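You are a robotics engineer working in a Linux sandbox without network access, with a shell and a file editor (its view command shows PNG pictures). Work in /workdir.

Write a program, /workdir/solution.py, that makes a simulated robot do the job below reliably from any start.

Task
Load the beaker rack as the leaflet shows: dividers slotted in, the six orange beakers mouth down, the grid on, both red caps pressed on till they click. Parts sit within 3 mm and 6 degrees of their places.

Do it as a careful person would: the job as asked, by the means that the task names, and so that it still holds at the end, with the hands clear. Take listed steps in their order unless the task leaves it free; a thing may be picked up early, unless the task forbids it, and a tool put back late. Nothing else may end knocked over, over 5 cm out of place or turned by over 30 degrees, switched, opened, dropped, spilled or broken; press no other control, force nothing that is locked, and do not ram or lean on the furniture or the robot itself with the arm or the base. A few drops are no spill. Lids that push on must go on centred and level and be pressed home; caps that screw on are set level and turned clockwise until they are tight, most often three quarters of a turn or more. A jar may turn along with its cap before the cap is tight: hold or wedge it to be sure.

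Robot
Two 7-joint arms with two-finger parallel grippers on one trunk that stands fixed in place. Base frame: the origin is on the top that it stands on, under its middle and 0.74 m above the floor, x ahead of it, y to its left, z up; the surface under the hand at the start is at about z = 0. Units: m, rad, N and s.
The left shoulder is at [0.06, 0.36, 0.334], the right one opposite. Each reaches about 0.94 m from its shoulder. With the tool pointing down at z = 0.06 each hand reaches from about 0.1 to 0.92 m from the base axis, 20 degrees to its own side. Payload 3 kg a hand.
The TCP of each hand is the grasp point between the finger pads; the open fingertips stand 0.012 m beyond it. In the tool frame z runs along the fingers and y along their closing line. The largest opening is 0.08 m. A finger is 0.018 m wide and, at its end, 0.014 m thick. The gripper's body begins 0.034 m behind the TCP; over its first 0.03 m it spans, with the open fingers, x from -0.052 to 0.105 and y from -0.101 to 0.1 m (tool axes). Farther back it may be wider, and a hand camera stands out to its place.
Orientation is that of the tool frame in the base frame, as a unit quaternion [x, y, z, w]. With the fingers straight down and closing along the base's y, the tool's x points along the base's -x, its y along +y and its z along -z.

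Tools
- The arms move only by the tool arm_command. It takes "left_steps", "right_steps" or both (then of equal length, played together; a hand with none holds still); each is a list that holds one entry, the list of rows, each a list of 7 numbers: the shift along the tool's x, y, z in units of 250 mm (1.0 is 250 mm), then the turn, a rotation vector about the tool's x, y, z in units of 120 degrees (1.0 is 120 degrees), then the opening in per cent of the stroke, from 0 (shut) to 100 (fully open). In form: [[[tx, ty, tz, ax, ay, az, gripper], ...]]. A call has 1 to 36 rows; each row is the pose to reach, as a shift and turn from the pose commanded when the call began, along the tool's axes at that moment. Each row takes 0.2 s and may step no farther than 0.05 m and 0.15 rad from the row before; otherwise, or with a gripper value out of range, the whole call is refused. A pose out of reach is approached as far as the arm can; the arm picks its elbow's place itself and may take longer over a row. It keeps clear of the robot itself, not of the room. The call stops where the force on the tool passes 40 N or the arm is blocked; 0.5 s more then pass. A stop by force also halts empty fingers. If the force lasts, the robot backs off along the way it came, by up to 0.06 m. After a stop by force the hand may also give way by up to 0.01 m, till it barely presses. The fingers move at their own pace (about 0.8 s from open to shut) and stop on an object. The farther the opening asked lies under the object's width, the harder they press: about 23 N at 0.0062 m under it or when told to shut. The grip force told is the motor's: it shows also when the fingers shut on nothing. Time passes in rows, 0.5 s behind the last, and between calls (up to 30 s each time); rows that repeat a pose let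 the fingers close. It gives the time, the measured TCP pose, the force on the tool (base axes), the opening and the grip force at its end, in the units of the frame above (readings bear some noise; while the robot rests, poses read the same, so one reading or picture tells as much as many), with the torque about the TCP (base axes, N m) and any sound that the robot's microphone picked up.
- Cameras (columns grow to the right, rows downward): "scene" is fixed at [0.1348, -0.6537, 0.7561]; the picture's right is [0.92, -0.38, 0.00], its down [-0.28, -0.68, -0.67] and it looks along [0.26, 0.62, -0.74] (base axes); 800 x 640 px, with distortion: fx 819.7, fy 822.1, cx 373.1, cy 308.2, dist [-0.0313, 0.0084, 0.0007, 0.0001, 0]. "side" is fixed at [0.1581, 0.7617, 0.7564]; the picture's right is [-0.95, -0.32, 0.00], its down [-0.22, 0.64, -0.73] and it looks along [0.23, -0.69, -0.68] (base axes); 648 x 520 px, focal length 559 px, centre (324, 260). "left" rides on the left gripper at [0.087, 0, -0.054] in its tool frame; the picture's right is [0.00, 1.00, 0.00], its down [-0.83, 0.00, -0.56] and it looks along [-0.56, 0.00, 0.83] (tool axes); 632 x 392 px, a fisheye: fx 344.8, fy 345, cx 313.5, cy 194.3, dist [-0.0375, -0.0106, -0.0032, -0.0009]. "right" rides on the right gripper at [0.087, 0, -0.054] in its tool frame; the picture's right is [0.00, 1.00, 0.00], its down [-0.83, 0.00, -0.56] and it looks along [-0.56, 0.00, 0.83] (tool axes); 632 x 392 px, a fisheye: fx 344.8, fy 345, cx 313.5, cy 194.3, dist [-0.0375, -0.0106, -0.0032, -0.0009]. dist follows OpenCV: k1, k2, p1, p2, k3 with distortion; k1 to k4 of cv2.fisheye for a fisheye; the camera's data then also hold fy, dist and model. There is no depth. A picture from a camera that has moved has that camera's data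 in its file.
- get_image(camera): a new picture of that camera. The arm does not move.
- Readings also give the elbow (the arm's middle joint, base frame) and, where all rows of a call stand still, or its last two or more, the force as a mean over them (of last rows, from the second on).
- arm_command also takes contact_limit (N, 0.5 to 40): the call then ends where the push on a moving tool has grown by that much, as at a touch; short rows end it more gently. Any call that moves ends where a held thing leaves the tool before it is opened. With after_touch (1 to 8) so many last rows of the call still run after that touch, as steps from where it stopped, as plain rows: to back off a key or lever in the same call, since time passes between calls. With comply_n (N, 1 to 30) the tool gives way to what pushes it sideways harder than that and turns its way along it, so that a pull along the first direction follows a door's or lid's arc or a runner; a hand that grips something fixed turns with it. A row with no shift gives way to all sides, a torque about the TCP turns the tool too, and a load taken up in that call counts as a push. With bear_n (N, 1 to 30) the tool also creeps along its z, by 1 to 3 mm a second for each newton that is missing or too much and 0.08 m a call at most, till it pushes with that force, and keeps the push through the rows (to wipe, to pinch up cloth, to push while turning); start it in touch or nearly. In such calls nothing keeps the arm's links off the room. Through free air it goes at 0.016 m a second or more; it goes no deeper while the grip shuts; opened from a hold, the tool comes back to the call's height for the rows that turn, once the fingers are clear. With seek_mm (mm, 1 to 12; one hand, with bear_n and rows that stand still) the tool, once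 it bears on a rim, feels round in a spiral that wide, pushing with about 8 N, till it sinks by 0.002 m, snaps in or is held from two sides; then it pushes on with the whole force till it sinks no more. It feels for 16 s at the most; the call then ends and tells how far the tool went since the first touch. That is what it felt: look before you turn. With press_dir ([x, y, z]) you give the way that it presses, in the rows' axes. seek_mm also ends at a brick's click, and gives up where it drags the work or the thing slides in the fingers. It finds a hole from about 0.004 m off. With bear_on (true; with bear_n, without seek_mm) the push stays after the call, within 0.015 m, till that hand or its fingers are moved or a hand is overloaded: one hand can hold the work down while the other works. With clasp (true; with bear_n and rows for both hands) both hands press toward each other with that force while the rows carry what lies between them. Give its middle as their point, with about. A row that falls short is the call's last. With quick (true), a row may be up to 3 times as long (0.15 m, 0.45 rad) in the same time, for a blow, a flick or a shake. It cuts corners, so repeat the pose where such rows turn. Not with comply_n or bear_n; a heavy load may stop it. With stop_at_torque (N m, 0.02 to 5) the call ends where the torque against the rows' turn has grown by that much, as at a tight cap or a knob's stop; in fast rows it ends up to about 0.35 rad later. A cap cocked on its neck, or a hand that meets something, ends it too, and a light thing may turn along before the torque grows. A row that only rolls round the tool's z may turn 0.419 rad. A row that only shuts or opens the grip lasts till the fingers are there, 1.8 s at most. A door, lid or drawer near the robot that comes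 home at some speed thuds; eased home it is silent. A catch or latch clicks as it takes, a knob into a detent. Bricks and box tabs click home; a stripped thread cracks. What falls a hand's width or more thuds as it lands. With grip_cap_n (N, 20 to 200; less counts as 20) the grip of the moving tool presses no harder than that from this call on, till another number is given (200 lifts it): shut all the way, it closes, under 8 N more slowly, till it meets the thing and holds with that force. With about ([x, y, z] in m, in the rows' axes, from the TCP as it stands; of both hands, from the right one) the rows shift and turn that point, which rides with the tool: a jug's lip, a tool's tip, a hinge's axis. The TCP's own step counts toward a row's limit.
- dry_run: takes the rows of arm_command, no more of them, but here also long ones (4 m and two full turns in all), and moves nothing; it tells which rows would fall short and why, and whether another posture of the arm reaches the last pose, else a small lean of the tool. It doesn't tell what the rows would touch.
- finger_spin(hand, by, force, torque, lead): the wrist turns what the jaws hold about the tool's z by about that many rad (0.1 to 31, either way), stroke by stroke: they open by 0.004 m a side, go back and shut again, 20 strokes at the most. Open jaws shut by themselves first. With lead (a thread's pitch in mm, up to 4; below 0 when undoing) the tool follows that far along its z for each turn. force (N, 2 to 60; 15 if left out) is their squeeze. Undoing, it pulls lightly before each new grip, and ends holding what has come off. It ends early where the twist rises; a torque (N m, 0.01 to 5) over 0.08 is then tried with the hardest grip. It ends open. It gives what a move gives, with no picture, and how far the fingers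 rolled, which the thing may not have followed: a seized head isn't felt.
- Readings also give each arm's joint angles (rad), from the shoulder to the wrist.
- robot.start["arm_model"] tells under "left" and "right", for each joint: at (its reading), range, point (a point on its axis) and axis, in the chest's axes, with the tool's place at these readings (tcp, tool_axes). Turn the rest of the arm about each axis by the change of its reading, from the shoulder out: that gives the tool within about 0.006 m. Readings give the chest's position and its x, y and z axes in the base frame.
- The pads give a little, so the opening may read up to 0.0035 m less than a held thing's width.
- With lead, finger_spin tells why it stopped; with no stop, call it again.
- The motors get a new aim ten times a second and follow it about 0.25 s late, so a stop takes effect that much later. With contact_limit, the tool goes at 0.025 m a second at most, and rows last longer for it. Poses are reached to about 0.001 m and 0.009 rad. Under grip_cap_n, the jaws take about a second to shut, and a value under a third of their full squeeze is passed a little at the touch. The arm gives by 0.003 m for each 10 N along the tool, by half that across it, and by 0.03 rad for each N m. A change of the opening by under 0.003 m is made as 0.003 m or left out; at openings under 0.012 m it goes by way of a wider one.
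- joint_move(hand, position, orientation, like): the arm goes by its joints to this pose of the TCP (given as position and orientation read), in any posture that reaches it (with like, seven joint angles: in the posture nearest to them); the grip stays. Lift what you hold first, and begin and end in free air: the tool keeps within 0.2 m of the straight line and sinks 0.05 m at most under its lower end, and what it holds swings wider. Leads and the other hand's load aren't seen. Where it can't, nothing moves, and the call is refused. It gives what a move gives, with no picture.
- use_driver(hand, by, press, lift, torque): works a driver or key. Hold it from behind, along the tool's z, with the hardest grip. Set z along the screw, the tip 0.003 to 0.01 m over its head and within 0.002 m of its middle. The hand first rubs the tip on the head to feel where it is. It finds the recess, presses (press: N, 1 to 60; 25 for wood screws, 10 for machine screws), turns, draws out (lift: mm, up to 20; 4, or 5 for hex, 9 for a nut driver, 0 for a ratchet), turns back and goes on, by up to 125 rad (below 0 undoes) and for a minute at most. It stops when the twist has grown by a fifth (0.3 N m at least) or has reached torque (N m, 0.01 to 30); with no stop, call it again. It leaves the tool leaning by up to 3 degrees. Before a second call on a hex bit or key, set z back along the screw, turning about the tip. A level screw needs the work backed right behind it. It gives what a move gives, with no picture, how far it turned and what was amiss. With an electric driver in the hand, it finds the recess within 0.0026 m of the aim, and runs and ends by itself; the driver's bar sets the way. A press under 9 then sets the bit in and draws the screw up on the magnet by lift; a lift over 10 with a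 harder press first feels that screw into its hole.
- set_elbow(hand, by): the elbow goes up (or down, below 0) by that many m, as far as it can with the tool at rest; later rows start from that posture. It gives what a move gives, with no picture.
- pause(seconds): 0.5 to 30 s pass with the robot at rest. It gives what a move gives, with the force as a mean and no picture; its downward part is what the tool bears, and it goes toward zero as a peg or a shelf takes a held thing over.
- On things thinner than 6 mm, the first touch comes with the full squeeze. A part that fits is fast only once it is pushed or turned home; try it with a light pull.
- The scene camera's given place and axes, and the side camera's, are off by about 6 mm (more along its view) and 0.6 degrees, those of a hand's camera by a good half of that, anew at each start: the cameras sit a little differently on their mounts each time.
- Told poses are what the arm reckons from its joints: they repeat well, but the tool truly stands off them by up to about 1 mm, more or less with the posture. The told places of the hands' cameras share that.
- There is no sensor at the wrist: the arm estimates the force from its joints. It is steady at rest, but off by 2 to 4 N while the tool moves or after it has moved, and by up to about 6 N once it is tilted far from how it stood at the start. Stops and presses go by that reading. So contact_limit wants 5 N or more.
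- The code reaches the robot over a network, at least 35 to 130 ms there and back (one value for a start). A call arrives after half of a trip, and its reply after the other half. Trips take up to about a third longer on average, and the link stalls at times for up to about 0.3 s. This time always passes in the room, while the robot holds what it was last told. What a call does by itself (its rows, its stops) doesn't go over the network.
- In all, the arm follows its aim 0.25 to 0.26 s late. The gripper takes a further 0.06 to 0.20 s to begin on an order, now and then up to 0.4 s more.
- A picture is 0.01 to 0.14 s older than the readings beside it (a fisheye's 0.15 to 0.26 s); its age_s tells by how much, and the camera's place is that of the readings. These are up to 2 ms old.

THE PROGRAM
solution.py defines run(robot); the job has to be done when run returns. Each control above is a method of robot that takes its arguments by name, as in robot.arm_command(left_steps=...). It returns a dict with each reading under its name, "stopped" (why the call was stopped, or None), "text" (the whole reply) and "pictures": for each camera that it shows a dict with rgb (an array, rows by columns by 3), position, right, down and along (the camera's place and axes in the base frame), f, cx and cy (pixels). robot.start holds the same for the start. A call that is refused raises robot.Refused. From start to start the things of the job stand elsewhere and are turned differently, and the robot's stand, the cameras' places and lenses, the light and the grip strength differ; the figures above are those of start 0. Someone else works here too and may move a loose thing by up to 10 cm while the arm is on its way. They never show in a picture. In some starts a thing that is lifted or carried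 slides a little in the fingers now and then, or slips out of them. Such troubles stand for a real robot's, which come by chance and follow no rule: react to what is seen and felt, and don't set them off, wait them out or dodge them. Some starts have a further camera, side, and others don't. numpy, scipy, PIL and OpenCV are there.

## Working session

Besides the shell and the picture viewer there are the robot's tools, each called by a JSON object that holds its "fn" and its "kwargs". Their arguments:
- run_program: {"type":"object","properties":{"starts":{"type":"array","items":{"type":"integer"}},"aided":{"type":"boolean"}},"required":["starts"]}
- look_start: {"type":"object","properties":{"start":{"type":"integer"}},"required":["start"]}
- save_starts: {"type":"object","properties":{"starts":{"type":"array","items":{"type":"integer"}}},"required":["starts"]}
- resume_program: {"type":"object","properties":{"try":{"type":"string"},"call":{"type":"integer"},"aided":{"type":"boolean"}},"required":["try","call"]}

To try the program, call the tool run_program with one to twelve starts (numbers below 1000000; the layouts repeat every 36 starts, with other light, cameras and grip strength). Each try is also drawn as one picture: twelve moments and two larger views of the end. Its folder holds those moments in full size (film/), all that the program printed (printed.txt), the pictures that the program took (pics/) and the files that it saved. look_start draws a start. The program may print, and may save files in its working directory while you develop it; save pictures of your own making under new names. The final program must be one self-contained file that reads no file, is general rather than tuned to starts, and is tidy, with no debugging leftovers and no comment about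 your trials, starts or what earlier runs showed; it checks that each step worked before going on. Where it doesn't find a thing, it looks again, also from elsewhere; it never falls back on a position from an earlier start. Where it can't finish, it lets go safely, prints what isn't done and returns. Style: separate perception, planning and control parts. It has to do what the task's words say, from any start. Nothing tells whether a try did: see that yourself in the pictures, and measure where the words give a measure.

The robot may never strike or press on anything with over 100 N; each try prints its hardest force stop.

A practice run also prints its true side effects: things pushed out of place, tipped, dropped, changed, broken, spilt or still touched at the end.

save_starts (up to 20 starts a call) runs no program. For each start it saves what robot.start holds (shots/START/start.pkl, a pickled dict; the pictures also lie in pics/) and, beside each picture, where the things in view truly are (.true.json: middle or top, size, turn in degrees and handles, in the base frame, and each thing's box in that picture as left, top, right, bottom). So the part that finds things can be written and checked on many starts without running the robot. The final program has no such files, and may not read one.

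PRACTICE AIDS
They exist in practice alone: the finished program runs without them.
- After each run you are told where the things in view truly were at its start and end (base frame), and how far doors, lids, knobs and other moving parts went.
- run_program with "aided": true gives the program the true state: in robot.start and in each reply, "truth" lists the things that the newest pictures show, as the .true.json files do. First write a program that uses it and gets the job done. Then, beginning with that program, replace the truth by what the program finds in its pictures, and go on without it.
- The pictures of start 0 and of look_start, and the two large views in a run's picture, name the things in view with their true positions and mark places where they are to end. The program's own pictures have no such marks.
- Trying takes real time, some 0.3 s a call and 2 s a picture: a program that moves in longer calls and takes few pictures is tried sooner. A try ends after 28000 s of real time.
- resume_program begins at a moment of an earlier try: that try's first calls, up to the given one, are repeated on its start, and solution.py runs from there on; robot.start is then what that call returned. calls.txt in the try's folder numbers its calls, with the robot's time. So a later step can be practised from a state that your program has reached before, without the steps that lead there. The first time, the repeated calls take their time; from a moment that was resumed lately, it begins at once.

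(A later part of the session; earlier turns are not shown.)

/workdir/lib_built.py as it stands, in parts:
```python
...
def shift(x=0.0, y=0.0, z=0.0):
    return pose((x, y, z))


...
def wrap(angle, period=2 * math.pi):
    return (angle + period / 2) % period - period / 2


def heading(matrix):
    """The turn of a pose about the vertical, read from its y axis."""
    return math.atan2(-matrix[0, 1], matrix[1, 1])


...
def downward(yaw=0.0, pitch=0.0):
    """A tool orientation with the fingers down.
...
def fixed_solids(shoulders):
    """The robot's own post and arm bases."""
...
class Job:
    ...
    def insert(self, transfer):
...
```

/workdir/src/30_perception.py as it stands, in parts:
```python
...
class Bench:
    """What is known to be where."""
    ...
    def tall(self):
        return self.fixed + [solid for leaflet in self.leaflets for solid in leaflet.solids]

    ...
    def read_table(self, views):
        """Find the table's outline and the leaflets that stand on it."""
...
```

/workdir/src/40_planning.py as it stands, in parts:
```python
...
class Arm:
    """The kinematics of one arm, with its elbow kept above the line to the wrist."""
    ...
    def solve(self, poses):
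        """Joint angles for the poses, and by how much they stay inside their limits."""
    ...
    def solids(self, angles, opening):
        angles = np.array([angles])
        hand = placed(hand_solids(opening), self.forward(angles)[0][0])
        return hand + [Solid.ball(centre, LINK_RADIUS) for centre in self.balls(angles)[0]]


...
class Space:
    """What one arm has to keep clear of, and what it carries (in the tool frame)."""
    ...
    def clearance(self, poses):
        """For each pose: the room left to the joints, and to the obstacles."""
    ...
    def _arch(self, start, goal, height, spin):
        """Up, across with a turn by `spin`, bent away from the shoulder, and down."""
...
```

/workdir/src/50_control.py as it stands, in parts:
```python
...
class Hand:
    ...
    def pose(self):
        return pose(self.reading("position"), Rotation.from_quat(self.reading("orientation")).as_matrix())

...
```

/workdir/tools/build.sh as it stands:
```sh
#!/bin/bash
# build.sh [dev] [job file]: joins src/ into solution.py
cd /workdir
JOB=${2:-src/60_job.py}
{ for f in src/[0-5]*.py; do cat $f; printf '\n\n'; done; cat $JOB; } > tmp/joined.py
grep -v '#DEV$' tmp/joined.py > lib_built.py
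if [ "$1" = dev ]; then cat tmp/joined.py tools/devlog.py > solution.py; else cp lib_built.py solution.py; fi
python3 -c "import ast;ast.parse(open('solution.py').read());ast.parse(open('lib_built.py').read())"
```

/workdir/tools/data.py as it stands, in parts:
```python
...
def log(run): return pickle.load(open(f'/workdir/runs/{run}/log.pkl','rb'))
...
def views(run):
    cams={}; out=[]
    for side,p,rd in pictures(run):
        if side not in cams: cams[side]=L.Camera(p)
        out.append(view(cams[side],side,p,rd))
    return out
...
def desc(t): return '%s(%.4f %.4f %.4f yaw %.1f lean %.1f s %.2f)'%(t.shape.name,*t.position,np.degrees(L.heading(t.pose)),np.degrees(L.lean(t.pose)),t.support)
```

```bash
cd /workdir && cat src/40_planning.py src/50_control.py
```

```text
# =============================================================================
# Planning
# =============================================================================

JOINT_MARGINS = np.array([0.1, 0.1, 0.1, 0.03, 0.1, 0.12, 0.2])
STRETCHED_ELBOW = 0.95
LINK_RADIUS = 0.065
NEAR_SHOULDER = 0.34
HOVER = 0.14
PARTS = Solid.box((-1, 2), (-2, 2), (-1, 0.118))
ANYTHING = Solid.box((-1, 2), (-2, 2), (-1, 0.28))
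TABLE_TOP = Solid.box((-1, 2), (-2, 2), (-1, 0))


class Arm:
    """The kinematics of one arm, with its elbow kept above the line to the wrist."""

    def __init__(self, start, side):
        model = start["arm_model"][side]
        chest = pose(start["chest position"], np.array(start["chest axes"]).T)
        self.rest = np.array(model["at"])
        self.limits = np.array(model["range"])
        self.points = apply(chest, model["point"])
        self.axes = unit(np.array(model["axis"]) @ chest[:3, :3].T)
        self.tool = chest @ pose(model["tcp"], np.array(model["tool_axes"]).T)
        self.shoulder = self.points[1]

    def forward(self, angles):
        """Tool poses, joint points and joint axes for rows of joint angles."""
        frames = np.tile(np.eye(4), (len(angles), 1, 1))
        points, axes = [], []
        for point, axis, angle in zip(self.points, self.axes, (angles - self.rest).T):
            points.append(frames[:, :3, :3] @ point + frames[:, :3, 3])
            axes.append(frames[:, :3, :3] @ axis)
            joint = np.tile(np.eye(4), (len(angles), 1, 1))
            joint[:, :3, :3] = Rotation.from_rotvec(angle[:, None] * axis).as_matrix()
            joint[:, :3, 3] = point - joint[:, :3, :3] @ point
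            frames = frames @ joint
        return frames @ self.tool, np.stack(points, 1), np.stack(axes, 1)

    def azimuth(self, points):
        away = np.asarray(points)[..., :2] - self.shoulder[:2]
        return np.arctan2(away[..., 1], away[..., 0])

    def solve(self, poses):
        """Joint angles for the poses, and by how much they stay inside their limits."""
        poses = np.asarray(poses)
        sense = np.sign(self.axes[0, 2])
        azimuth = self.azimuth(poses[:, :3, 3])
        angles = np.tile([0, 0.1, 0, 2.2, 0, 0.8, 0], (len(poses), 1))
        angles[:, 0] = sense * azimuth
        angles[:, 6] = sense * (azimuth - np.arctan2(-poses[:, 0, 1], poses[:, 1, 1]))
        moving = [0, 1, 3, 4, 5, 6]
        for _ in range(20):
            tools, points, axes = self.forward(angles)
            spin = poses[:, :3, :3] @ tools[:, :3, :3].transpose(0, 2, 1)
            error = np.c_[(poses - tools)[:, :3, 3], 0.3 * Rotation.from_matrix(spin).as_rotvec()]
            rows = np.concatenate([np.cross(axes, tools[:, None, :3, 3] - points), 0.3 * axes], 2)
            rows = rows[:, moving]
            normal = rows @ rows.transpose(0, 2, 1) + 1e-4 * np.eye(6)
            step = np.linalg.solve(normal, rows @ error[:, :, None])[:, :, 0]
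            angles[:, moving] += step / np.maximum(1, np.abs(step).max(1, keepdims=True) / 0.4)
            angles[:, 3] = np.clip(angles[:, 3], 0.6, 3.3)
        middle = self.limits[6].mean()
        angles[:, 6] = wrap(angles[:, 6] - middle) + middle
        room = np.minimum(angles - self.limits[:, 0], self.limits[:, 1] - angles) - JOINT_MARGINS
        room = np.minimum(room.min(1), angles[:, 3] - STRETCHED_ELBOW)
        return angles, np.where(np.linalg.norm(error, axis=1) < 1e-3, room, -1)

    def balls(self, angles):
        """Centres of the balls that cover the links; the first four are at the shoulder."""
        tools, points, axes = self.forward(angles)
        shoulder, upper, elbow, wrist, flange = (points[:, k] for k in (1, 2, 3, 4, 6))
        centres = [shoulder, shoulder + 0.065 * axes[:, 1], shoulder - 0.065 * axes[:, 1]]
        centres += [shoulder + part * (upper - shoulder) for part in (0.3, 0.6, 0.9)]
        centres += [elbow + 0.05 * axes[:, 3], elbow - 0.05 * axes[:, 3]]
        centres += [elbow + part * (wrist - elbow) for part in (0.25, 0.5, 0.75)]
        for across in (0.065, -0.065):
            centres += [wrist + across * axes[:, 5] + back * unit(elbow - wrist) for back in (0, 0.1)]
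        centres += [flange - back * tools[:, :3, 2] for back in (0.05, 0.13)]
        return np.stack(centres, 1)

    def solids(self, angles, opening):
        angles = np.array([angles])
        hand = placed(hand_solids(opening), self.forward(angles)[0][0])
        return hand + [Solid.ball(centre, LINK_RADIUS) for centre in self.balls(angles)[0]]


def carried(points, poses):
    """The points at each of the poses."""
    return points @ poses[:, :3, :3].transpose(0, 2, 1) + poses[:, None, :3, 3]


def nearest(clouds, solids, ample=0.04):
    """For each cloud of points the distance to the nearest solid, up to `ample`."""
    distances = np.full(len(clouds), ample)
    centres = clouds.mean(1)
    reach = np.linalg.norm(clouds - centres[:, None], axis=2).max() + ample
    for solid in solids:
        close = solid.distance(centres) < reach
        if close.any():
            distances[close] = np.minimum(distances[close], solid.distance(clouds[close]).min(1))
    return distances


@dataclass
class Space:
    """What one arm has to keep clear of, and what it carries (in the tool frame)."""

    arm: Arm
    obstacles: list
    opening: float = STROKE
    load: list = field(default_factory=list)

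    def skin(self):
        return np.vstack([hand_skin(self.opening)] + [solid.skin(0.012) for solid in self.load])

    def clearance(self, poses):
        """For each pose: the room left to the joints, and to the obstacles."""
        poses = np.asarray(poses)
        angles, room = self.arm.solve(poses)
        free = np.full(len(poses), -1.0)
        valid = room > 0
        if valid.any():
            links = nearest(self.arm.balls(angles[valid])[:, 8:], self.obstacles, 0.1) - LINK_RADIUS
            free[valid] = np.minimum(nearest(carried(self.skin(), poses[valid]), self.obstacles), links)
        return room, free

    def hover(self, tool):
        """The pose straight above, at which the hand and its load pass over all parts."""
        return shift(z=max(0, HOVER - apply(tool, self.skin())[:, 2].min())) @ tool

    def route(self, start, goal, margin=0.015):
        """The lowest clear way from start to goal, as a list of poses, or None."""
        ends = self.clearance([start, goal])[1]
        if ends[1] < 0:
            return None
        margin = min(margin, ends[1] - 0.002, max(ends[0], 0.002) - 0.002)
        lowest = max(start[2, 3], goal[2, 3])
        short = wrap(heading(goal) - heading(start))
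        for height in np.arange(lowest, max(lowest, 0.45) + 0.01, 0.04):
            for spin in (short, short - math.copysign(2 * math.pi, short)):
                poses = self._arch(start, goal, height, spin)
                room, free = self.clearance(poses)
                usable = (room > 0) & (free > margin)
                if ends[0] < margin:
                    usable |= np.cumsum(usable | (np.arange(len(poses)) > 3)) == 0
                if usable.all():
                    return poses
        return None

    def _arch(self, start, goal, height, spin):
        """Up, across with a turn by `spin`, bent away from the shoulder, and down."""
        first, last = start.copy(), goal.copy()
        first[2, 3] = last[2, 3] = height
        rest = untwist(inverse(first) @ turn(Z, -spin) @ last)[3:]
        count = max(np.linalg.norm((last - first)[:3, 3]) / 0.035,
                    (abs(spin) + np.linalg.norm(rest)) / 0.13)
        shoulder = self.arm.shoulder[:2]
        radii = [min(np.linalg.norm(end[:2, 3] - shoulder), NEAR_SHOULDER) for end in (first, last)]
        across = []
        for part in ease(count):
            step = turn(Z, spin * part) @ first @ twist(np.r_[0, 0, 0, rest * part])
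            away = first[:2, 3] + part * (last - first)[:2, 3] - shoulder
            least = min(np.interp(part, (0, 0.2, 0.8, 1), (radii[0], 1, 1, radii[1])),
                        np.interp(part, (0, 1), radii) + 0.2 * part * (1 - part), NEAR_SHOULDER)
            step[:3, 3] = *(shoulder + away * max(1, least / np.linalg.norm(away))), height
            across.append(step)
        return line(start, first) + across + line(last, goal)


def ease(count):
    """Fractions of a way of `count` full steps, with a gentle start and end."""
    if count < 1e-3:
        return []
    steps = np.array([0.4] + [1.0] * max(0, math.ceil(count - 0.8)) + [0.4])
    return np.cumsum(steps) / steps.sum()


def line(start, goal, stride=0.035):
    """Poses along the straight way from start to goal."""
    step = untwist(inverse(start) @ goal)
    count = max(np.linalg.norm(step[:3]) / stride, np.linalg.norm(step[3:]) / 0.13)
    return [start @ twist(step * part) for part in ease(count)]


def gaze(target, yaw, pitch, distance):
    """The tool pose whose camera looks at the target from that distance."""
    tool = downward(yaw, pitch)
    camera = tool @ CAMERA_MOUNT
    tool[:3, 3] = np.asarray(target) - distance * camera[:3, 2] - camera[:3, 3]
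    return tool


def vantages(space, target, distance=0.24):
    """Clear tool poses from which the camera looks at the target."""
    poses = np.array([gaze(target, yaw * DEGREE, pitch * DEGREE, reach * distance) for yaw in range(0, 360, 15)
                      for pitch in (5, 20, 32) for reach in (1, 1.15, 1.35)])
    room, free = space.clearance(poses)
    return poses[(room > 0.08) & (free > 0.02)]


@dataclass(eq=False)
class Grip:
    """A tool pose in the frame of a thing, the thing's width there, and how awkward it is."""

    tool: np.ndarray
    width: float
    cost: float


def grips(shape):
    holds = {LONG_DIVIDER: [(x, 0.049, 0, DIVIDER_THICKNESS, 20 * abs(x)) for x in (0, 0.012, -0.012)],
             SHORT_DIVIDER: [(sign * x, 0.05, 0, DIVIDER_THICKNESS, 25 * x)
                             for x in (0.018, 0.027, 0.036) for sign in (1, -1)],
             BEAKER: [(0, 0.074, 0, 0.05, 0)],
             GRID: [(0, 0.021, math.pi / 2, 0.06, 0), (0, 0.021, 0, 0.012, 0.3)],
             CAP: [(0, 0.016, 0, 0.02, 0)]}[shape]
    pitches = {0: 0, 12: 0.1, -12: 0.2, 24: 0.4, -24: 0.6, 36: 0.9}
    return [Grip(shift(x, 0, z) @ downward(yaw, pitch * DEGREE), width, cost + toll)
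            for x, z, yaw, width, cost in holds for pitch, toll in pitches.items()]


def spins(shape):
    """The turns about its own axis that leave a thing as it is."""
    return np.array([turn(Z, angle) for angle in np.arange(0, 2 * math.pi - 0.01, shape.symmetry or 15 * DEGREE)])


def jaws_to_take(grip):
    return min(STROKE, grip.width + 0.018)


def jaws_to_leave(grip):
    return max(0.014, grip.width + 0.008)


def best_spin(space, thing, grip, facing=None):
    """The spin of a thing that gives the hand most room for this grip, and a mark for that room."""
    options = spins(thing.shape)
    tools = thing.pose @ options @ grip.tool
    room, free = space.clearance(tools)
    room = np.minimum(room, space.arm.solve(shift(z=HOVER) @ tools)[1])
    usable = (room > 0) & (free > 0.0015)
    usable &= nearest(carried(space.skin(), tools), thing.solids + [TABLE_TOP]) > 0.0005
    marks = 2 * np.minimum(free / 0.008, 1) + np.minimum(room / 0.25, 1) + 5 * free + 0.1 * room
    if facing is not None:
        marks -= 3 * ((facing - tools[:, :3, 3]) * tools[:, :3, 0]).sum(1)
    marks[~usable] = -np.inf
    return options[marks.argmax()], marks.max()


@dataclass(eq=False)
class Transfer:
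    """Which arm takes which thing to which place, and how."""

    side: str
    thing: Thing
    place: Place
    grip: Grip
    spin: np.ndarray
    seat_spin: np.ndarray
    mark: float


def plan_transfer(arms, bench, things, places):
    """The best way to bring one of the things to one of the places, or None."""
    options = []
    for (side, arm), grip in itertools.product(arms.items(), grips(things[0].shape)):
        if options and max(option.mark for option in options) > 6.4 - grip.cost:
            continue
        takes = [(*best_spin(Space(arm, bench.solids(thing) + bench.clutter, jaws_to_take(grip)), thing, grip), thing)
                 for thing in things]
        spin, taking, thing = max(takes, key=lambda take: take[1])
        if taking == -np.inf:
            continue
        space = Space(arm, bench.solids(thing) + bench.clutter, jaws_to_leave(grip))
        for place in places:
            seat = Thing(place.shape, bench.rack.pose @ place.pose)
            seat_spin, leaving = best_spin(space, seat, grip, bench.rack.position)
            if leaving > -np.inf:
                options.append(Transfer(side, thing, place, grip, spin, seat_spin, taking + leaving - grip.cost))
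    return max(options, key=lambda option: option.mark, default=None)


def spread_out(poses, arm, count):
    """Some of the tool poses that differ most in their turn, in the order of the wrist's roll."""
    turned = Rotation.from_matrix(poses[:, :3, :3])
    roll = arm.solve(poses)[0][:, 6]
    low = 3 * poses[:, 2, 3]
    chosen = [np.argmin(low)]
    while len(chosen) < count:
        apart = np.min([(turned * turned[k].inv()).magnitude() for k in chosen], axis=0)
        chosen.append(np.argmax(apart - low))
    return poses[sorted(set(chosen), key=lambda k: roll[k])]
# =============================================================================
# Control
# =============================================================================

ROWS_PER_CALL = 36
ROW_SHIFT = 0.25
ROW_TURN = 120 * DEGREE


class Link:
    """The robot's tools, with the newest readings kept."""

    def __init__(self, robot):
        self.robot = robot
        self.readings = robot.start

    def call(self, tool, **arguments):
        try:
            reply = getattr(self.robot, tool)(**arguments)
        except self.robot.Refused as refusal:
            raise Setback(f"{tool} was refused: {refusal}") from refusal
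        if "left_position" in reply:
            self.readings = reply
        return reply


class Hand:
    """One arm with its gripper and camera."""

    def __init__(self, link, side):
        self.link, self.side = link, side
        self.arm = Arm(link.readings, side)
        self.aim = self.pose
        self.asked = min(self.width, STROKE)
        self.camera = Camera(link.readings["pictures"][side])
        self.load = None

    def reading(self, name):
        return self.link.readings[f"{self.side}_{name}"]

    @property
    def pose(self):
        return pose(self.reading("position"), Rotation.from_quat(self.reading("orientation")).as_matrix())

    @property
    def width(self):
        return self.reading("width")

    @property
    def force(self):
        return np.array(self.reading("ft_force"))

    @property
    def angles(self):
        return np.array(self.reading("joint angles"))

    def follow(self, poses, settle=0, **options):
        """Go through the poses; the reply of the last call tells whether it was stopped."""
        poses = list(poses) or [self.aim]
        poses += poses[-1:] * settle
        while True:
            rows, local = [], inverse(self.aim)
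            while poses and len(rows) < ROWS_PER_CALL:
                step = untwist(local @ poses[0])
                if np.linalg.norm(step[3:]) > 2.9:
                    break
                rows.append([*step[:3] / ROW_SHIFT, *step[3:] / ROW_TURN, 100 * self.asked / STROKE])
                goal = poses.pop(0)
            steps = {f"{self.side}_steps": [np.array(rows).tolist()]}
            reply = self.link.call("arm_command", **steps, **options)
            distance, angle = gap(goal, self.pose)
            astray = distance > 0.012 or angle > 0.08
            if astray and not reply["stopped"]:
                reply = dict(reply, stopped="the arm fell short of its aim")
            self.aim = self.pose if reply["stopped"] else goal
            if reply["stopped"] or not poses:
                return reply

    def move(self, poses, settle=0):
        """Go through the poses in free air."""
        stopped = self.follow(poses, settle)["stopped"]
        if stopped:
            raise Setback(f"the {self.side} arm was stopped: {stopped}")

    def slide(self, goal, settle=0, stride=0.035):
        self.move(line(self.aim, goal, stride), settle)

    def feel(self, goal, limit, stride=0.005):
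        """Go slowly toward the goal; tell whether something was touched on the way."""
        return bool(self.follow(line(self.aim, goal, stride), 2, contact_limit=limit)["stopped"])

    def grip(self, opening):
        self.asked = opening
        self.follow([], settle=2)

    def snap(self):
        """A picture from the hand's camera, with the camera's pose as the tool's readings give it."""
        picture = self.link.call("get_image", camera=self.side)["pictures"][self.side]
        axes = np.array([picture["right"], picture["down"], picture["along"]]).T
        turned = Rotation.from_matrix(axes @ CAMERA_MOUNT[:3, :3].T).as_matrix()
        return View(self.camera, picture["rgb"], pose(self.reading("position"), turned), self.width)
```

```bash
cd /workdir && cat src/60_job.py tools/devlog.py tools/data.py
```

```text
# =============================================================================
# The job
# =============================================================================

class Job:
    def __init__(self, robot):
        link = Link(robot)
        self.hands = {side: Hand(link, side) for side in SIDES}
        self.arms = {side: hand.arm for side, hand in self.hands.items()}
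        self.bench = Bench(fixed_solids([arm.shoulder for arm in self.arms.values()]))
        self.underneath = ANYTHING

    # ---- getting about ----------------------------------------------------------

    def other(self, hand):
        return next(other for other in self.hands.values() if other is not hand)

    def airspace(self, hand):
        other = self.other(hand)
        obstacles = [self.underneath] + self.bench.tall() + other.arm.solids(other.angles, other.width)
        return Space(hand.arm, obstacles, max(hand.width, hand.asked), hand.load.solids if hand.load else [])

    def travel(self, hand, goal, settle=0):
        route = self.airspace(hand).route(hand.aim, goal)
        if route is None:
            raise Setback(f"the {hand.side} hand has no clear way")
        hand.move(route, settle)

    def park(self, hand):
        sign = np.sign(hand.arm.shoulder[1])
        goal = shift(0.33, 0.66 * sign, 0.34) @ downward(45 * DEGREE * sign)
        if gap(hand.aim, goal)[0] > 0.02:
            self.travel(hand, goal)

    def look_from(self, hand, tool):
        self.travel(hand, tool, settle=3)
        return hand.snap()

    # ---- first sight ------------------------------------------------------------

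    def survey(self):
        bench, views = self.bench, []
        for hand in self.hands.values():
            hand.slide(shift(z=max(0, 0.36 - hand.aim[2, 3])) @ hand.aim)
        for hand in self.hands.values():
            self.park(hand)
        for hand in self.hands.values():
            y = 0.2 * np.sign(hand.arm.shoulder[1])
            views += [self.look_from(hand, gaze((x, y, 0), 0, 30 * DEGREE, 0.45)) for x in (0.46, 0.27)]
            self.park(hand)
        bench.read_table(views)
        self.underneath = PARTS
        bench.rack = bench.guess_rack(views)
        if bench.rack is None:
            raise GiveUp("the rack is not in sight")
        for hand in self.hands.values():
            self.calibrate(hand)
        bench.read_table(views)
        bench.read_dividers(views)
        for shape in (BEAKER, GRID, CAP):
            bench.read(shape, views)
        note("survey", *bench.things())  #DEV

    def calibrate(self, hand):
        bench = self.bench
        self.park(self.other(hand))
        options = vantages(self.airspace(hand), bench.rack.position + 0.02 * Z)
        views = [self.look_from(hand, tool) for tool in spread_out(options, hand.arm, 6)]
        for spread in ((0.015, 0.015, 0.006, 0.03, 0.03, 0.08), (0.003, 0.003, 0.003, 0.03, 0.03, 0.02)):
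            pairs = [(view, locate(bench.rack, [view], spread)) for view in views]
            pairs = [(view, sighting) for view, sighting in pairs if plain(sighting, 0.78)]
            if len(pairs) < 4:
                raise GiveUp("the cameras cannot be calibrated on the rack")
            bench.rack = Thing(RACK, calibrate(hand.camera, pairs))
        note("cal", hand.side, bench.rack, [round(float(s.support), 2) for _, s in pairs])  #DEV

    # ---- one part ---------------------------------------------------------------

    def fetch(self, transfer):
        hand, bench, grip = self.hands[transfer.side], self.bench, transfer.grip
        thing = transfer.thing
        self.park(self.other(hand))
        hand.asked = STROKE
        tool = thing.pose @ transfer.spin @ grip.tool
        options = vantages(self.airspace(hand), tool[:3, 3])
        aside = min(options, key=lambda option: abs(abs(wrap(heading(option) - heading(tool))) - 1) + option[2, 3])
        views = [self.look_from(hand, aside)]
        load = Thing(thing.shape, inverse(grip.tool))
        hover = Space(hand.arm, [], STROKE, load.solids).hover(tool)
        views.append(self.look_from(hand, hover))
        seen = locate(thing, views, NEAR, bench.solids(thing))
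        note("pick", hand.side, seen, "moved", between(thing.pose, seen.pose), "grip", tw(grip.tool), round(transfer.mark, 2))  #DEV
        if not plain(seen):
            raise Setback(f"the {thing.shape.name} is not where it was")
        tool = seen.pose @ transfer.spin @ grip.tool
        hand.grip(jaws_to_take(grip))
        if hand.feel(tool, 8, 0.01):
            raise Setback("the fingers met something")
        hand.grip(0)
        note("gripped", hand.width, hand.reading("finger_force"), hand.force)  #DEV
        if abs(hand.width - grip.width) > 0.0034:
            raise Setback(f"the fingers missed the {thing.shape.name}")
        hand.load = load
        bench.replace(thing, None)
        self.reference = in_hand(load, hand.snap())
        note("reference", self.reference.count, round(self.reference.support, 2), between(load.pose, self.reference.pose, np.eye(4)))  #DEV
        hand.slide(shift(z=0.03) @ tool, stride=0.01)
        hand.slide(self.airspace(hand).hover(tool), stride=0.025)

    def insert(self, transfer):
        hand, bench, place = self.hands[transfer.side], self.bench, transfer.place

        def seated():
            return bench.rack.pose @ place.pose @ transfer.seat_spin @ inverse(hand.load.pose)

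        def raised(height):
            return pose(bench.rack.pose[:3, 2] * height) @ seated()

        def sight():
            view = hand.snap()
            held = placed(hand.load.solids, view.tool)
            rack = locate(bench.rack, [view], (0.004, 0.004, 0.001, 0.004, 0.004, 0.03), bench.solids(bench.rack) + held)
            now = in_hand(self.reference, view)
            note("  rack", rack.count, round(rack.support, 2), between(bench.rack.pose, rack.pose), "load", now.count, round(now.support, 2), between(self.reference.pose, now.pose, np.eye(4)), hand.width)  #DEV
            if plain(rack):
                bench.rack = rack

        self.travel(hand, self.airspace(hand).hover(seated()), settle=3)
        sight()
        depth = place.mouth - place.pose[2, 3]
        if hand.feel(raised(depth + 0.008), 8, 0.01):
            raise Setback("the part met something")
        sight()
        hand.slide(raised(depth + 0.006), settle=2)
        touched = hand.feel(raised(-0.001), 10, 0.002)
        note("inserted", touched, between(seated(), hand.pose, bench.rack.pose @ shift(*(inverse(bench.rack.pose) @ seated())[:3, 3])), hand.force, hand.width, extra(hand.link.readings))  #DEV
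        if place.shape is CAP:
            touched = hand.feel(raised(-0.012), 30, 0.001)
            note("pressed", touched, between(seated(), hand.pose, bench.rack.pose @ shift(*(inverse(bench.rack.pose) @ seated())[:3, 3])), hand.force, hand.width, extra(hand.link.readings))  #DEV
        hand.snap()
        hover = self.airspace(hand).hover(hand.aim)
        hand.grip(jaws_to_leave(transfer.grip))
        hand.load = None
        hand.slide(shift(z=0.03) @ hand.aim, stride=0.01)
        hand.slide(hover, settle=3)
        view = hand.snap()
        part = Thing(place.shape, bench.rack.pose @ place.pose)
        seen = locate(part, [view], (0.004, 0.004, 0.004, 0.02, 0.02, 0.03), bench.solids())
        note("placed", seen.count, round(seen.support, 2), between(part.pose, seen.pose))  #DEV
        bench.seated[place] = place.pose

    def run(self):
        bench = self.bench
        self.survey()
        for shape in (LONG_DIVIDER, SHORT_DIVIDER, BEAKER, GRID, CAP):
            while bench.wanted(shape):
                places = [place for place in PLACES if place.shape is shape and place not in bench.seated]
                transfer = plan_transfer(self.arms, bench, bench.lying(shape), places)
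                if transfer is None:
                    raise GiveUp(f"no way to load the {shape.name}")
                self.fetch(transfer)
                self.insert(transfer)
        for hand in self.hands.values():
            self.park(hand)


def run(robot):
    try:
        Job(robot).run()
    except (Setback, GiveUp) as trouble:
        print(f"Not finished: {trouble}")


# ---- development wrapper: records the calls of a try -------------------------
_real_run = run
_NOTES = []
np.set_printoptions(precision=1, suppress=True, linewidth=200)


def tw(matrix):
    return "[" + " ".join("%.1f" % v for v in untwist(matrix) * np.repeat([1e3, 57.3], 3)) + "]"


def between(first, second, frame=None):
    frame = first if frame is None else frame
    return tw(inverse(frame) @ second @ inverse(first) @ frame)


def extra(reply):
    usual = ("left_", "right_", "chest", "time", "pictures", "truth", "text")
    return {k: v for k, v in reply.items() if not k.startswith(usual) and v is not None}


def note(*items):
    def show(t):
        if isinstance(t, Thing):
            return "%s(%.4f %.4f %.4f y%.1f l%.1f s%.2f)" % (t.shape.name, *t.position, np.degrees(heading(t.pose)), np.degrees(lean(t.pose)), t.support)
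        return "%.4g" % t if isinstance(t, float) else str(t)
    _NOTES.append("#%d " % (len(REC.log) - 1) + " ".join(map(show, items)))


class _Recorder:
    def __init__(self, robot):
        self._robot, self.start, self.Refused, self.log = robot, robot.start, robot.Refused, []
        self.log.append(("start", {}, self._slim(robot.start)))
        globals()["REC"] = self

    def _slim(self, reply):
        out = {k: v for k, v in reply.items() if k != "pictures"}
        out["pictures"] = {c: {k: v for k, v in p.items() if k != "rgb"} for c, p in reply.get("pictures", {}).items()}
        if "truth" in reply:
            self.truth = reply["truth"]
        return out

    def __getattr__(self, name):
        def call(**kw):
            try:
                reply = getattr(self._robot, name)(**kw)
            except self._robot.Refused as e:
                self.log.append((name, kw, {"refused": str(e)}))
                note("REFUSED", str(e)[:200])
                raise
            self.log.append((name, kw, self._slim(reply)))
            if name != "get_image" and extra(reply):
                note("    >", extra(reply))
            return reply
        return call


def run(robot):
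    import pickle, traceback
    rec = _Recorder(robot)
    try:
        _real_run(rec)
    except Exception:
        note(traceback.format_exc())
        raise
    finally:
        pickle.dump(rec.log, open("log.pkl", "wb"))
        open("notes.txt", "w").write("\n".join(_NOTES) + "\n")
"""Loads recorded tries as views."""
import pickle, glob, json, cv2, numpy as np, sys
import lib_built as L
def log(run): return pickle.load(open(f'/workdir/runs/{run}/log.pkl','rb'))
def pictures(run):
    """(side, picture, readings) for each get_image of the run"""
    lg=log(run); files=[f for f in sorted(glob.glob(f'/workdir/runs/{run}/pics/*.png')) if '/000_' not in f]
    out=[]; last=lg[0][2]; k=0
    for name,kw,rep in lg[1:]:
        if name=='get_image' and 'pictures' in rep:
            side=kw['camera']; p=dict(rep['pictures'][side]); p['rgb']=cv2.imread(files[k])[...,::-1].copy(); p['file']=files[k]; k+=1
            out.append((side,p,last))
        elif 'left_position' in rep: last=rep
    return out
def truth(run):
    T={}
    for t in log(run)[0][2].get('truth',[]): T.setdefault(t['name'],[]).append(t)
    return T
def view(cam,side,p,rd):
    axes=np.array([p['right'],p['down'],p['along']]).T
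    turned=L.Rotation.from_matrix(axes@L.CAMERA_MOUNT[:3,:3].T).as_matrix()
    v=L.View(cam,p['rgb'],L.pose(rd[f'{side}_position'],turned),rd[f'{side}_width']); v.side=side; v.p=p; v.rd=rd
    return v
def views(run):
    cams={}; out=[]
    for side,p,rd in pictures(run):
        if side not in cams: cams[side]=L.Camera(p)
        out.append(view(cams[side],side,p,rd))
    return out
def draw(view,things,scale=1,blockers=(),crop=None):
    im=np.clip(view.rgb,0,255).astype(np.uint8)[...,::-1]
    im=cv2.resize(im,None,fx=scale,fy=scale,interpolation=cv2.INTER_CUBIC)
    P=[]
    for t in things:
        o=L.Outline(t,view,t.pose,blockers)
        if len(o.pixels)<2: continue
        d,w=o.match(1.5); P.append(o.pixels)
        for p,dd,ww in zip(o.pixels,d,w):
            q=((p+0.5)*scale-0.5).round().astype(int)
            cv2.circle(im,(int(q[0]),int(q[1])),0 if scale<2 else 1,(0,255,255) if abs(dd)<1.2 and ww>0.3 else (255,0,255),-1)
    if crop and P:
        c=(np.vstack(P).max(0)+np.vstack(P).min(0))/2*scale; x=int(np.clip(c[0]-crop[0]/2,0,im.shape[1]-crop[0])); y=int(np.clip(c[1]-crop[1]/2,0,im.shape[0]-crop[1])); im=im[y:y+crop[1],x:x+crop[0]]
    return im
def desc(t): return '%s(%.4f %.4f %.4f yaw %.1f lean %.1f s %.2f)'%(t.shape.name,*t.position,np.degrees(L.heading(t.pose)),np.degrees(L.lean(t.pose)),t.support)
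```

```bash
cd /workdir && tools/build.sh dev && ls runs | tail -15
```

```text
004_start6
005_start6
006_start6
007_start0
007_start1
007_start15
007_start2
007_start23
007_start27
007_start3
007_start35
007_start4
007_start5
007_start8
007_start9
```

{"fn": "run_program", "kwargs": {"starts": [9], "aided": true}}

```text
start 9: the program ran to its end; ended at 67 s after 27 calls; force stops 0; side effects: none; picture: runs/008_start9/film.png
truly, at the start (base frame, m): small blue beaker rack middle [0.25, 0.001, 0.057], turned 33.0 degrees; long divider middle [0.335, 0.178, 0.036], turned 0.0 degrees; short divider middle [0.335, 0.23, 0.036], turned 0.0 degrees; short divider middle [0.335, 0.282, 0.036], turned 0.0 degrees; orange beaker middle [0.26, -0.211, 0.04], turned 6.0 degrees; orange beaker middle [0.154, -0.244, 0.04], turned -11.0 degrees; orange beaker middle [0.35, -0.22, 0.04], turned -28.0 degrees; orange beaker middle [0.304, -0.355, 0.04], turned -5.0 degrees; orange beaker middle [0.444, -0.229, 0.04], turned 14.0 degrees; orange beaker middle [0.492, -0.336, 0.04], turned -26.0 degrees; hold-down grid middle [0.466, 0.023, 0.014], turned -88.0 degrees; red locking cap middle [0.561, 0.23, 0.01], turned 62.0 degrees; red locking cap middle [0.515, 0.238, 0.01], turned 3.0 degrees; beaker rack leaflet middle [0.649, -0.032, 0.133], turned -93.0 degrees; knurled brass nozzle middle [0.479, 0.545, 0.02], turned 0.0 degrees; steel rinse arm middle [0.36, 0.465, 0.007], turned 0.0 degrees
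truly, at the end (base frame, m): small blue beaker rack middle [0.25, 0.001, 0.057], turned 33.0 degrees; long divider middle [0.335, 0.178, 0.036], turned 0.0 degrees; short divider middle [0.335, 0.23, 0.036], turned 0.0 degrees; short divider middle [0.335, 0.282, 0.036], turned 0.0 degrees; orange beaker middle [0.26, -0.211, 0.04], turned 6.0 degrees; orange beaker middle [0.154, -0.244, 0.04], turned -11.0 degrees; orange beaker middle [0.35, -0.22, 0.04], turned -28.0 degrees; orange beaker middle [0.304, -0.355, 0.04], turned -5.0 degrees; orange beaker middle [0.444, -0.229, 0.04], turned 14.0 degrees; orange beaker middle [0.492, -0.336, 0.04], turned -26.0 degrees; hold-down grid middle [0.466, 0.023, 0.014], turned -88.0 degrees; red locking cap middle [0.561, 0.23, 0.01], turned 62.0 degrees; red locking cap middle [0.515, 0.238, 0.01], turned 3.0 degrees; spacer sleeve middle [0.315, 0.545, 0.015], turned 0.0 degrees; black thumb nut middle [0.373, 0.545, 0.009], turned 0.0 degrees; knurled brass nozzle middle [0.431, 0.545, 0.02], turned 0.0 degrees
Not finished: the right hand has no clear way
```

```bash
cd /workdir && cat runs/008_start9/notes.txt; cat runs/008_start9/calls.txt | cut -c1-150 | tail -8; ls runs/008_start9 runs/008_start9/pics
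```

```text
#1     > {"right joints allow a turn about the tool's z of": [2.618, -4.712]}
#2     > {"left joints allow a turn about the tool's z of": [3.84, -1.745]}
#3     > {"right joints allow a turn about the tool's z of": [2.094, -4.538]}
#4     > {"left joints allow a turn about the tool's z of": [4.538, -2.094]}
#5     > {"right joints allow a turn about the tool's z of": [1.745, -3.84]}
#7     > {"right joints allow a turn about the tool's z of": [2.443, -5.236]}
#9     > {"right joints allow a turn about the tool's z of": [2.094, -4.538]}
#10     > {"left joints allow a turn about the tool's z of": [3.84, -1.745]}
#12     > {"left joints allow a turn about the tool's z of": [5.236, -2.443]}
#14     > {"left joints allow a turn about the tool's z of": [4.538, -2.094]}
#15     > {"right joints allow a turn about the tool's z of": [4.363, -3.142]}
#16     > {"right joints allow a turn about the tool's z of": [4.887, -0.873]}
#18     > {"right joints allow a turn about the tool's z of": [2.967, -2.618]}
#20     > {"right joints allow a turn about the tool's z of": [2.618, -3.316]}
#22     > {"right joints allow a turn about the tool's z of": [1.745, -3.84]}
#24     > {"right joints allow a turn about the tool's z of": [1.571, -4.189]}
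#26     > {"right joints allow a turn about the tool's z of": [0.873, -4.712]}
#27 cal right rack(0.2507 0.0007 0.0028 y33.1 l0.1 s0.00) [0.88, 0.96, 0.91, 0.95, 0.96, 0.97]
20 55.3 s arm_command
21 55.4 s get_image
22 59.0 s arm_command
23 59.1 s get_image
24 62.5 s arm_command
25 62.6 s get_image
26 66.6 s arm_command
27 66.7 s get_image
runs/008_start9:
calls.txt
film
film.png
log.pkl
notes.txt
pics
printed.txt
solution.py

runs/008_start9/pics:
000_left.json
000_left.png
000_right.json
000_right.png
000_scene.json
000_scene.png
000_side.json
000_side.png
008_right.json
008_right.png
010_right.json
010_right.png
014_left.json
014_left.png
017_left.json
017_left.png
023_right.json
023_right.png
025_right.json
025_right.png
028_right.json
028_right.png
030_right.json
030_right.png
033_right.json
033_right.png
035_right.json
035_right.png
```

View /workdir/runs/008_start9/film.png

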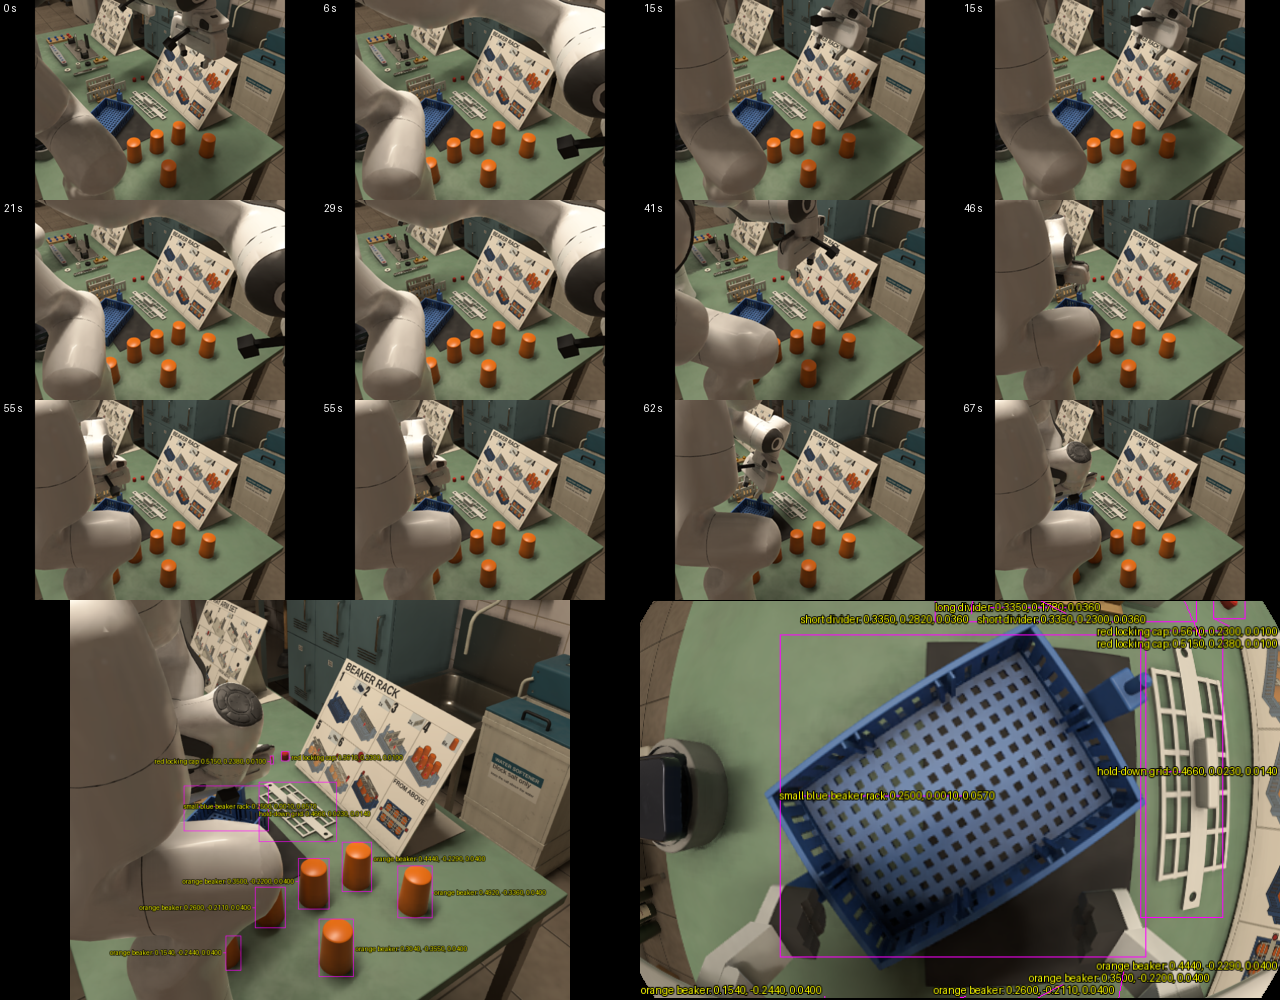

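```bash
cd /workdir && cat > tmp/r1.py <<'E'
import sys; sys.path.insert(0,'tools')
import data, numpy as np, lib_built as L
np.set_printoptions(precision=3,suppress=True,linewidth=200)
lg=data.log('008_start9'); st=lg[0][2]
last=[r for n,k,r in lg if 'left_position' in r][-1]
arms={s:L.Arm(st,s) for s in L.SIDES}
V=data.views('008_start9')
b=L.Bench(L.fixed_solids([a.shoulder for a in arms.values()])); b.read_table(V[:4])
print([data.desc(l) for l in b.leaflets])
P=L.pose(last['right_position'],L.Rotation.from_quat(last['right_orientation']).as_matrix())
sp=L.Space(arms['right'],[L.PARTS]+b.tall()+arms['left'].solids(last['left_joint angles'],0.08))
goal=L.shift(0.33,-0.66,0.34)@L.downward(-45*L.DEGREE)
print(P, sp.clearance([P,goal]), arms['right'].solve([P,goal])[0], last['right_joint angles'])
short=L.wrap(L.heading(goal)-L.heading(P))
for h in (0.34,0.42):
  for spin in (short, short-np.copysign(2*np.pi,short)):
    poses=sp._arch(P,goal,h,spin); room,free=sp.clearance(poses)
    print(h,spin); print(room); print(free)
E
python3 tmp/r1.py
```

```text
['leaflet(0.5601 0.7768 0.0045 yaw -0.2 lean 0.1 s 1.00)', 'leaflet(0.5517 -0.0308 0.0045 yaw -3.5 lean 0.3 s 0.78)']
[[-0.004  1.     0.     0.25 ]
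 [ 0.847  0.004  0.531 -0.035]
 [ 0.531  0.003 -0.847  0.168]
 [ 0.     0.     0.     1.   ]] (array([0.155, 0.5  ]), array([0.035, 0.035])) [[ 1.152 -0.212  0.     2.852  1.656  0.218  1.118]
 [-0.838 -0.447  0.     2.507  0.     1.081 -0.053]] [1.114, -0.213, 0.04, 2.852, 1.656, 0.225, 1.122]
0.34 0.781711722976238
[ 0.13   0.073  0.041 -0.071 -0.184 -0.262 -0.287 -0.252 -0.158 -0.043  0.074  0.195  0.255  0.299  0.34   0.376  0.405  0.424  0.433  0.434  0.428  0.416  0.401  0.384  0.429  0.479  0.5  ]
[ 0.035  0.035  0.035 -1.    -1.    -1.    -1.    -1.    -1.    -1.     0.035  0.035  0.035  0.035  0.035  0.035  0.035  0.035  0.035  0.035  0.035  0.035  0.035  0.035  0.035  0.035  0.035]
0.34 -5.501473584203348
[ 0.13   0.073  0.041 -0.071 -0.184 -0.262 -0.287 -0.355 -0.428 -0.25  -0.076 -0.012 -0.008  0.001  0.013  0.028  0.045  0.063  0.081  0.101  0.12   0.139  0.157  0.175  0.193  0.209  0.225  0.24
  0.255  0.268  0.281  0.294  0.306  0.317  0.327  0.337  0.346  0.354  0.361  0.367  0.373  0.377  0.38   0.382  0.382  0.381  0.379  0.376  0.388  0.408  0.429  0.449  0.47   0.491  0.5  ]
[ 0.035  0.035  0.035 -1.    -1.    -1.    -1.    -1.    -1.    -1.    -1.    -1.    -1.     0.035  0.035  0.035  0.035  0.035  0.035  0.035  0.035  0.035  0.035  0.035  0.035  0.035  0.035  0.035
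  0.035  0.035  0.035  0.035  0.035  0.035  0.035  0.035  0.035  0.035  0.035  0.035  0.035  0.035  0.035  0.035  0.035  0.035  0.035  0.035  0.035  0.035  0.035  0.035  0.035  0.035  0.035]
0.42 0.781711722976238
[ 0.128  0.068  0.038 -0.111 -0.218 -0.291 -0.345 -0.386 -0.4   -0.358 -0.248 -0.131 -0.011  0.115  0.247  0.386  0.516  0.553  0.583  0.603  0.614  0.615  0.61   0.599  0.584  0.567  0.607  0.651
  0.67   0.644  0.58   0.522  0.5  ]
[ 0.035  0.035  0.035 -1.    -1.    -1.    -1.    -1.    -1.    -1.    -1.    -1.    -1.     0.035  0.035  0.035  0.035  0.035  0.035  0.035  0.035  0.035  0.035  0.035  0.035  0.035  0.035  0.035
  0.035  0.035  0.035  0.035  0.035]
0.42 -5.501473584203348
[ 0.128  0.068  0.038 -0.111 -0.218 -0.291 -0.345 -0.386 -0.4   -0.461 -0.344 -0.19  -0.038  0.11   0.176  0.185  0.197  0.211  0.227  0.244  0.262  0.281  0.3    0.318  0.337  0.354  0.372  0.388
  0.404  0.419  0.434  0.448  0.461  0.474  0.485  0.497  0.507  0.517  0.527  0.535  0.543  0.549  0.555  0.559  0.562  0.564  0.565  0.565  0.563  0.56   0.57   0.588  0.606  0.625  0.644  0.663
  0.67   0.644  0.58   0.522  0.5  ]
[ 0.035  0.035  0.035 -1.    -1.    -1.    -1.    -1.    -1.    -1.    -1.    -1.    -1.     0.035  0.035  0.035  0.035  0.035  0.035  0.035  0.035  0.035  0.035  0.035  0.035  0.035  0.035  0.035
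  0.035  0.035  0.035  0.035  0.035  0.035  0.035  0.035  0.035  0.035  0.035  0.035  0.035  0.035  0.035  0.035  0.035  0.035  0.035  0.035  0.035  0.035  0.035  0.035  0.035  0.035  0.035  0.035
  0.035  0.035  0.035  0.035  0.035]
```

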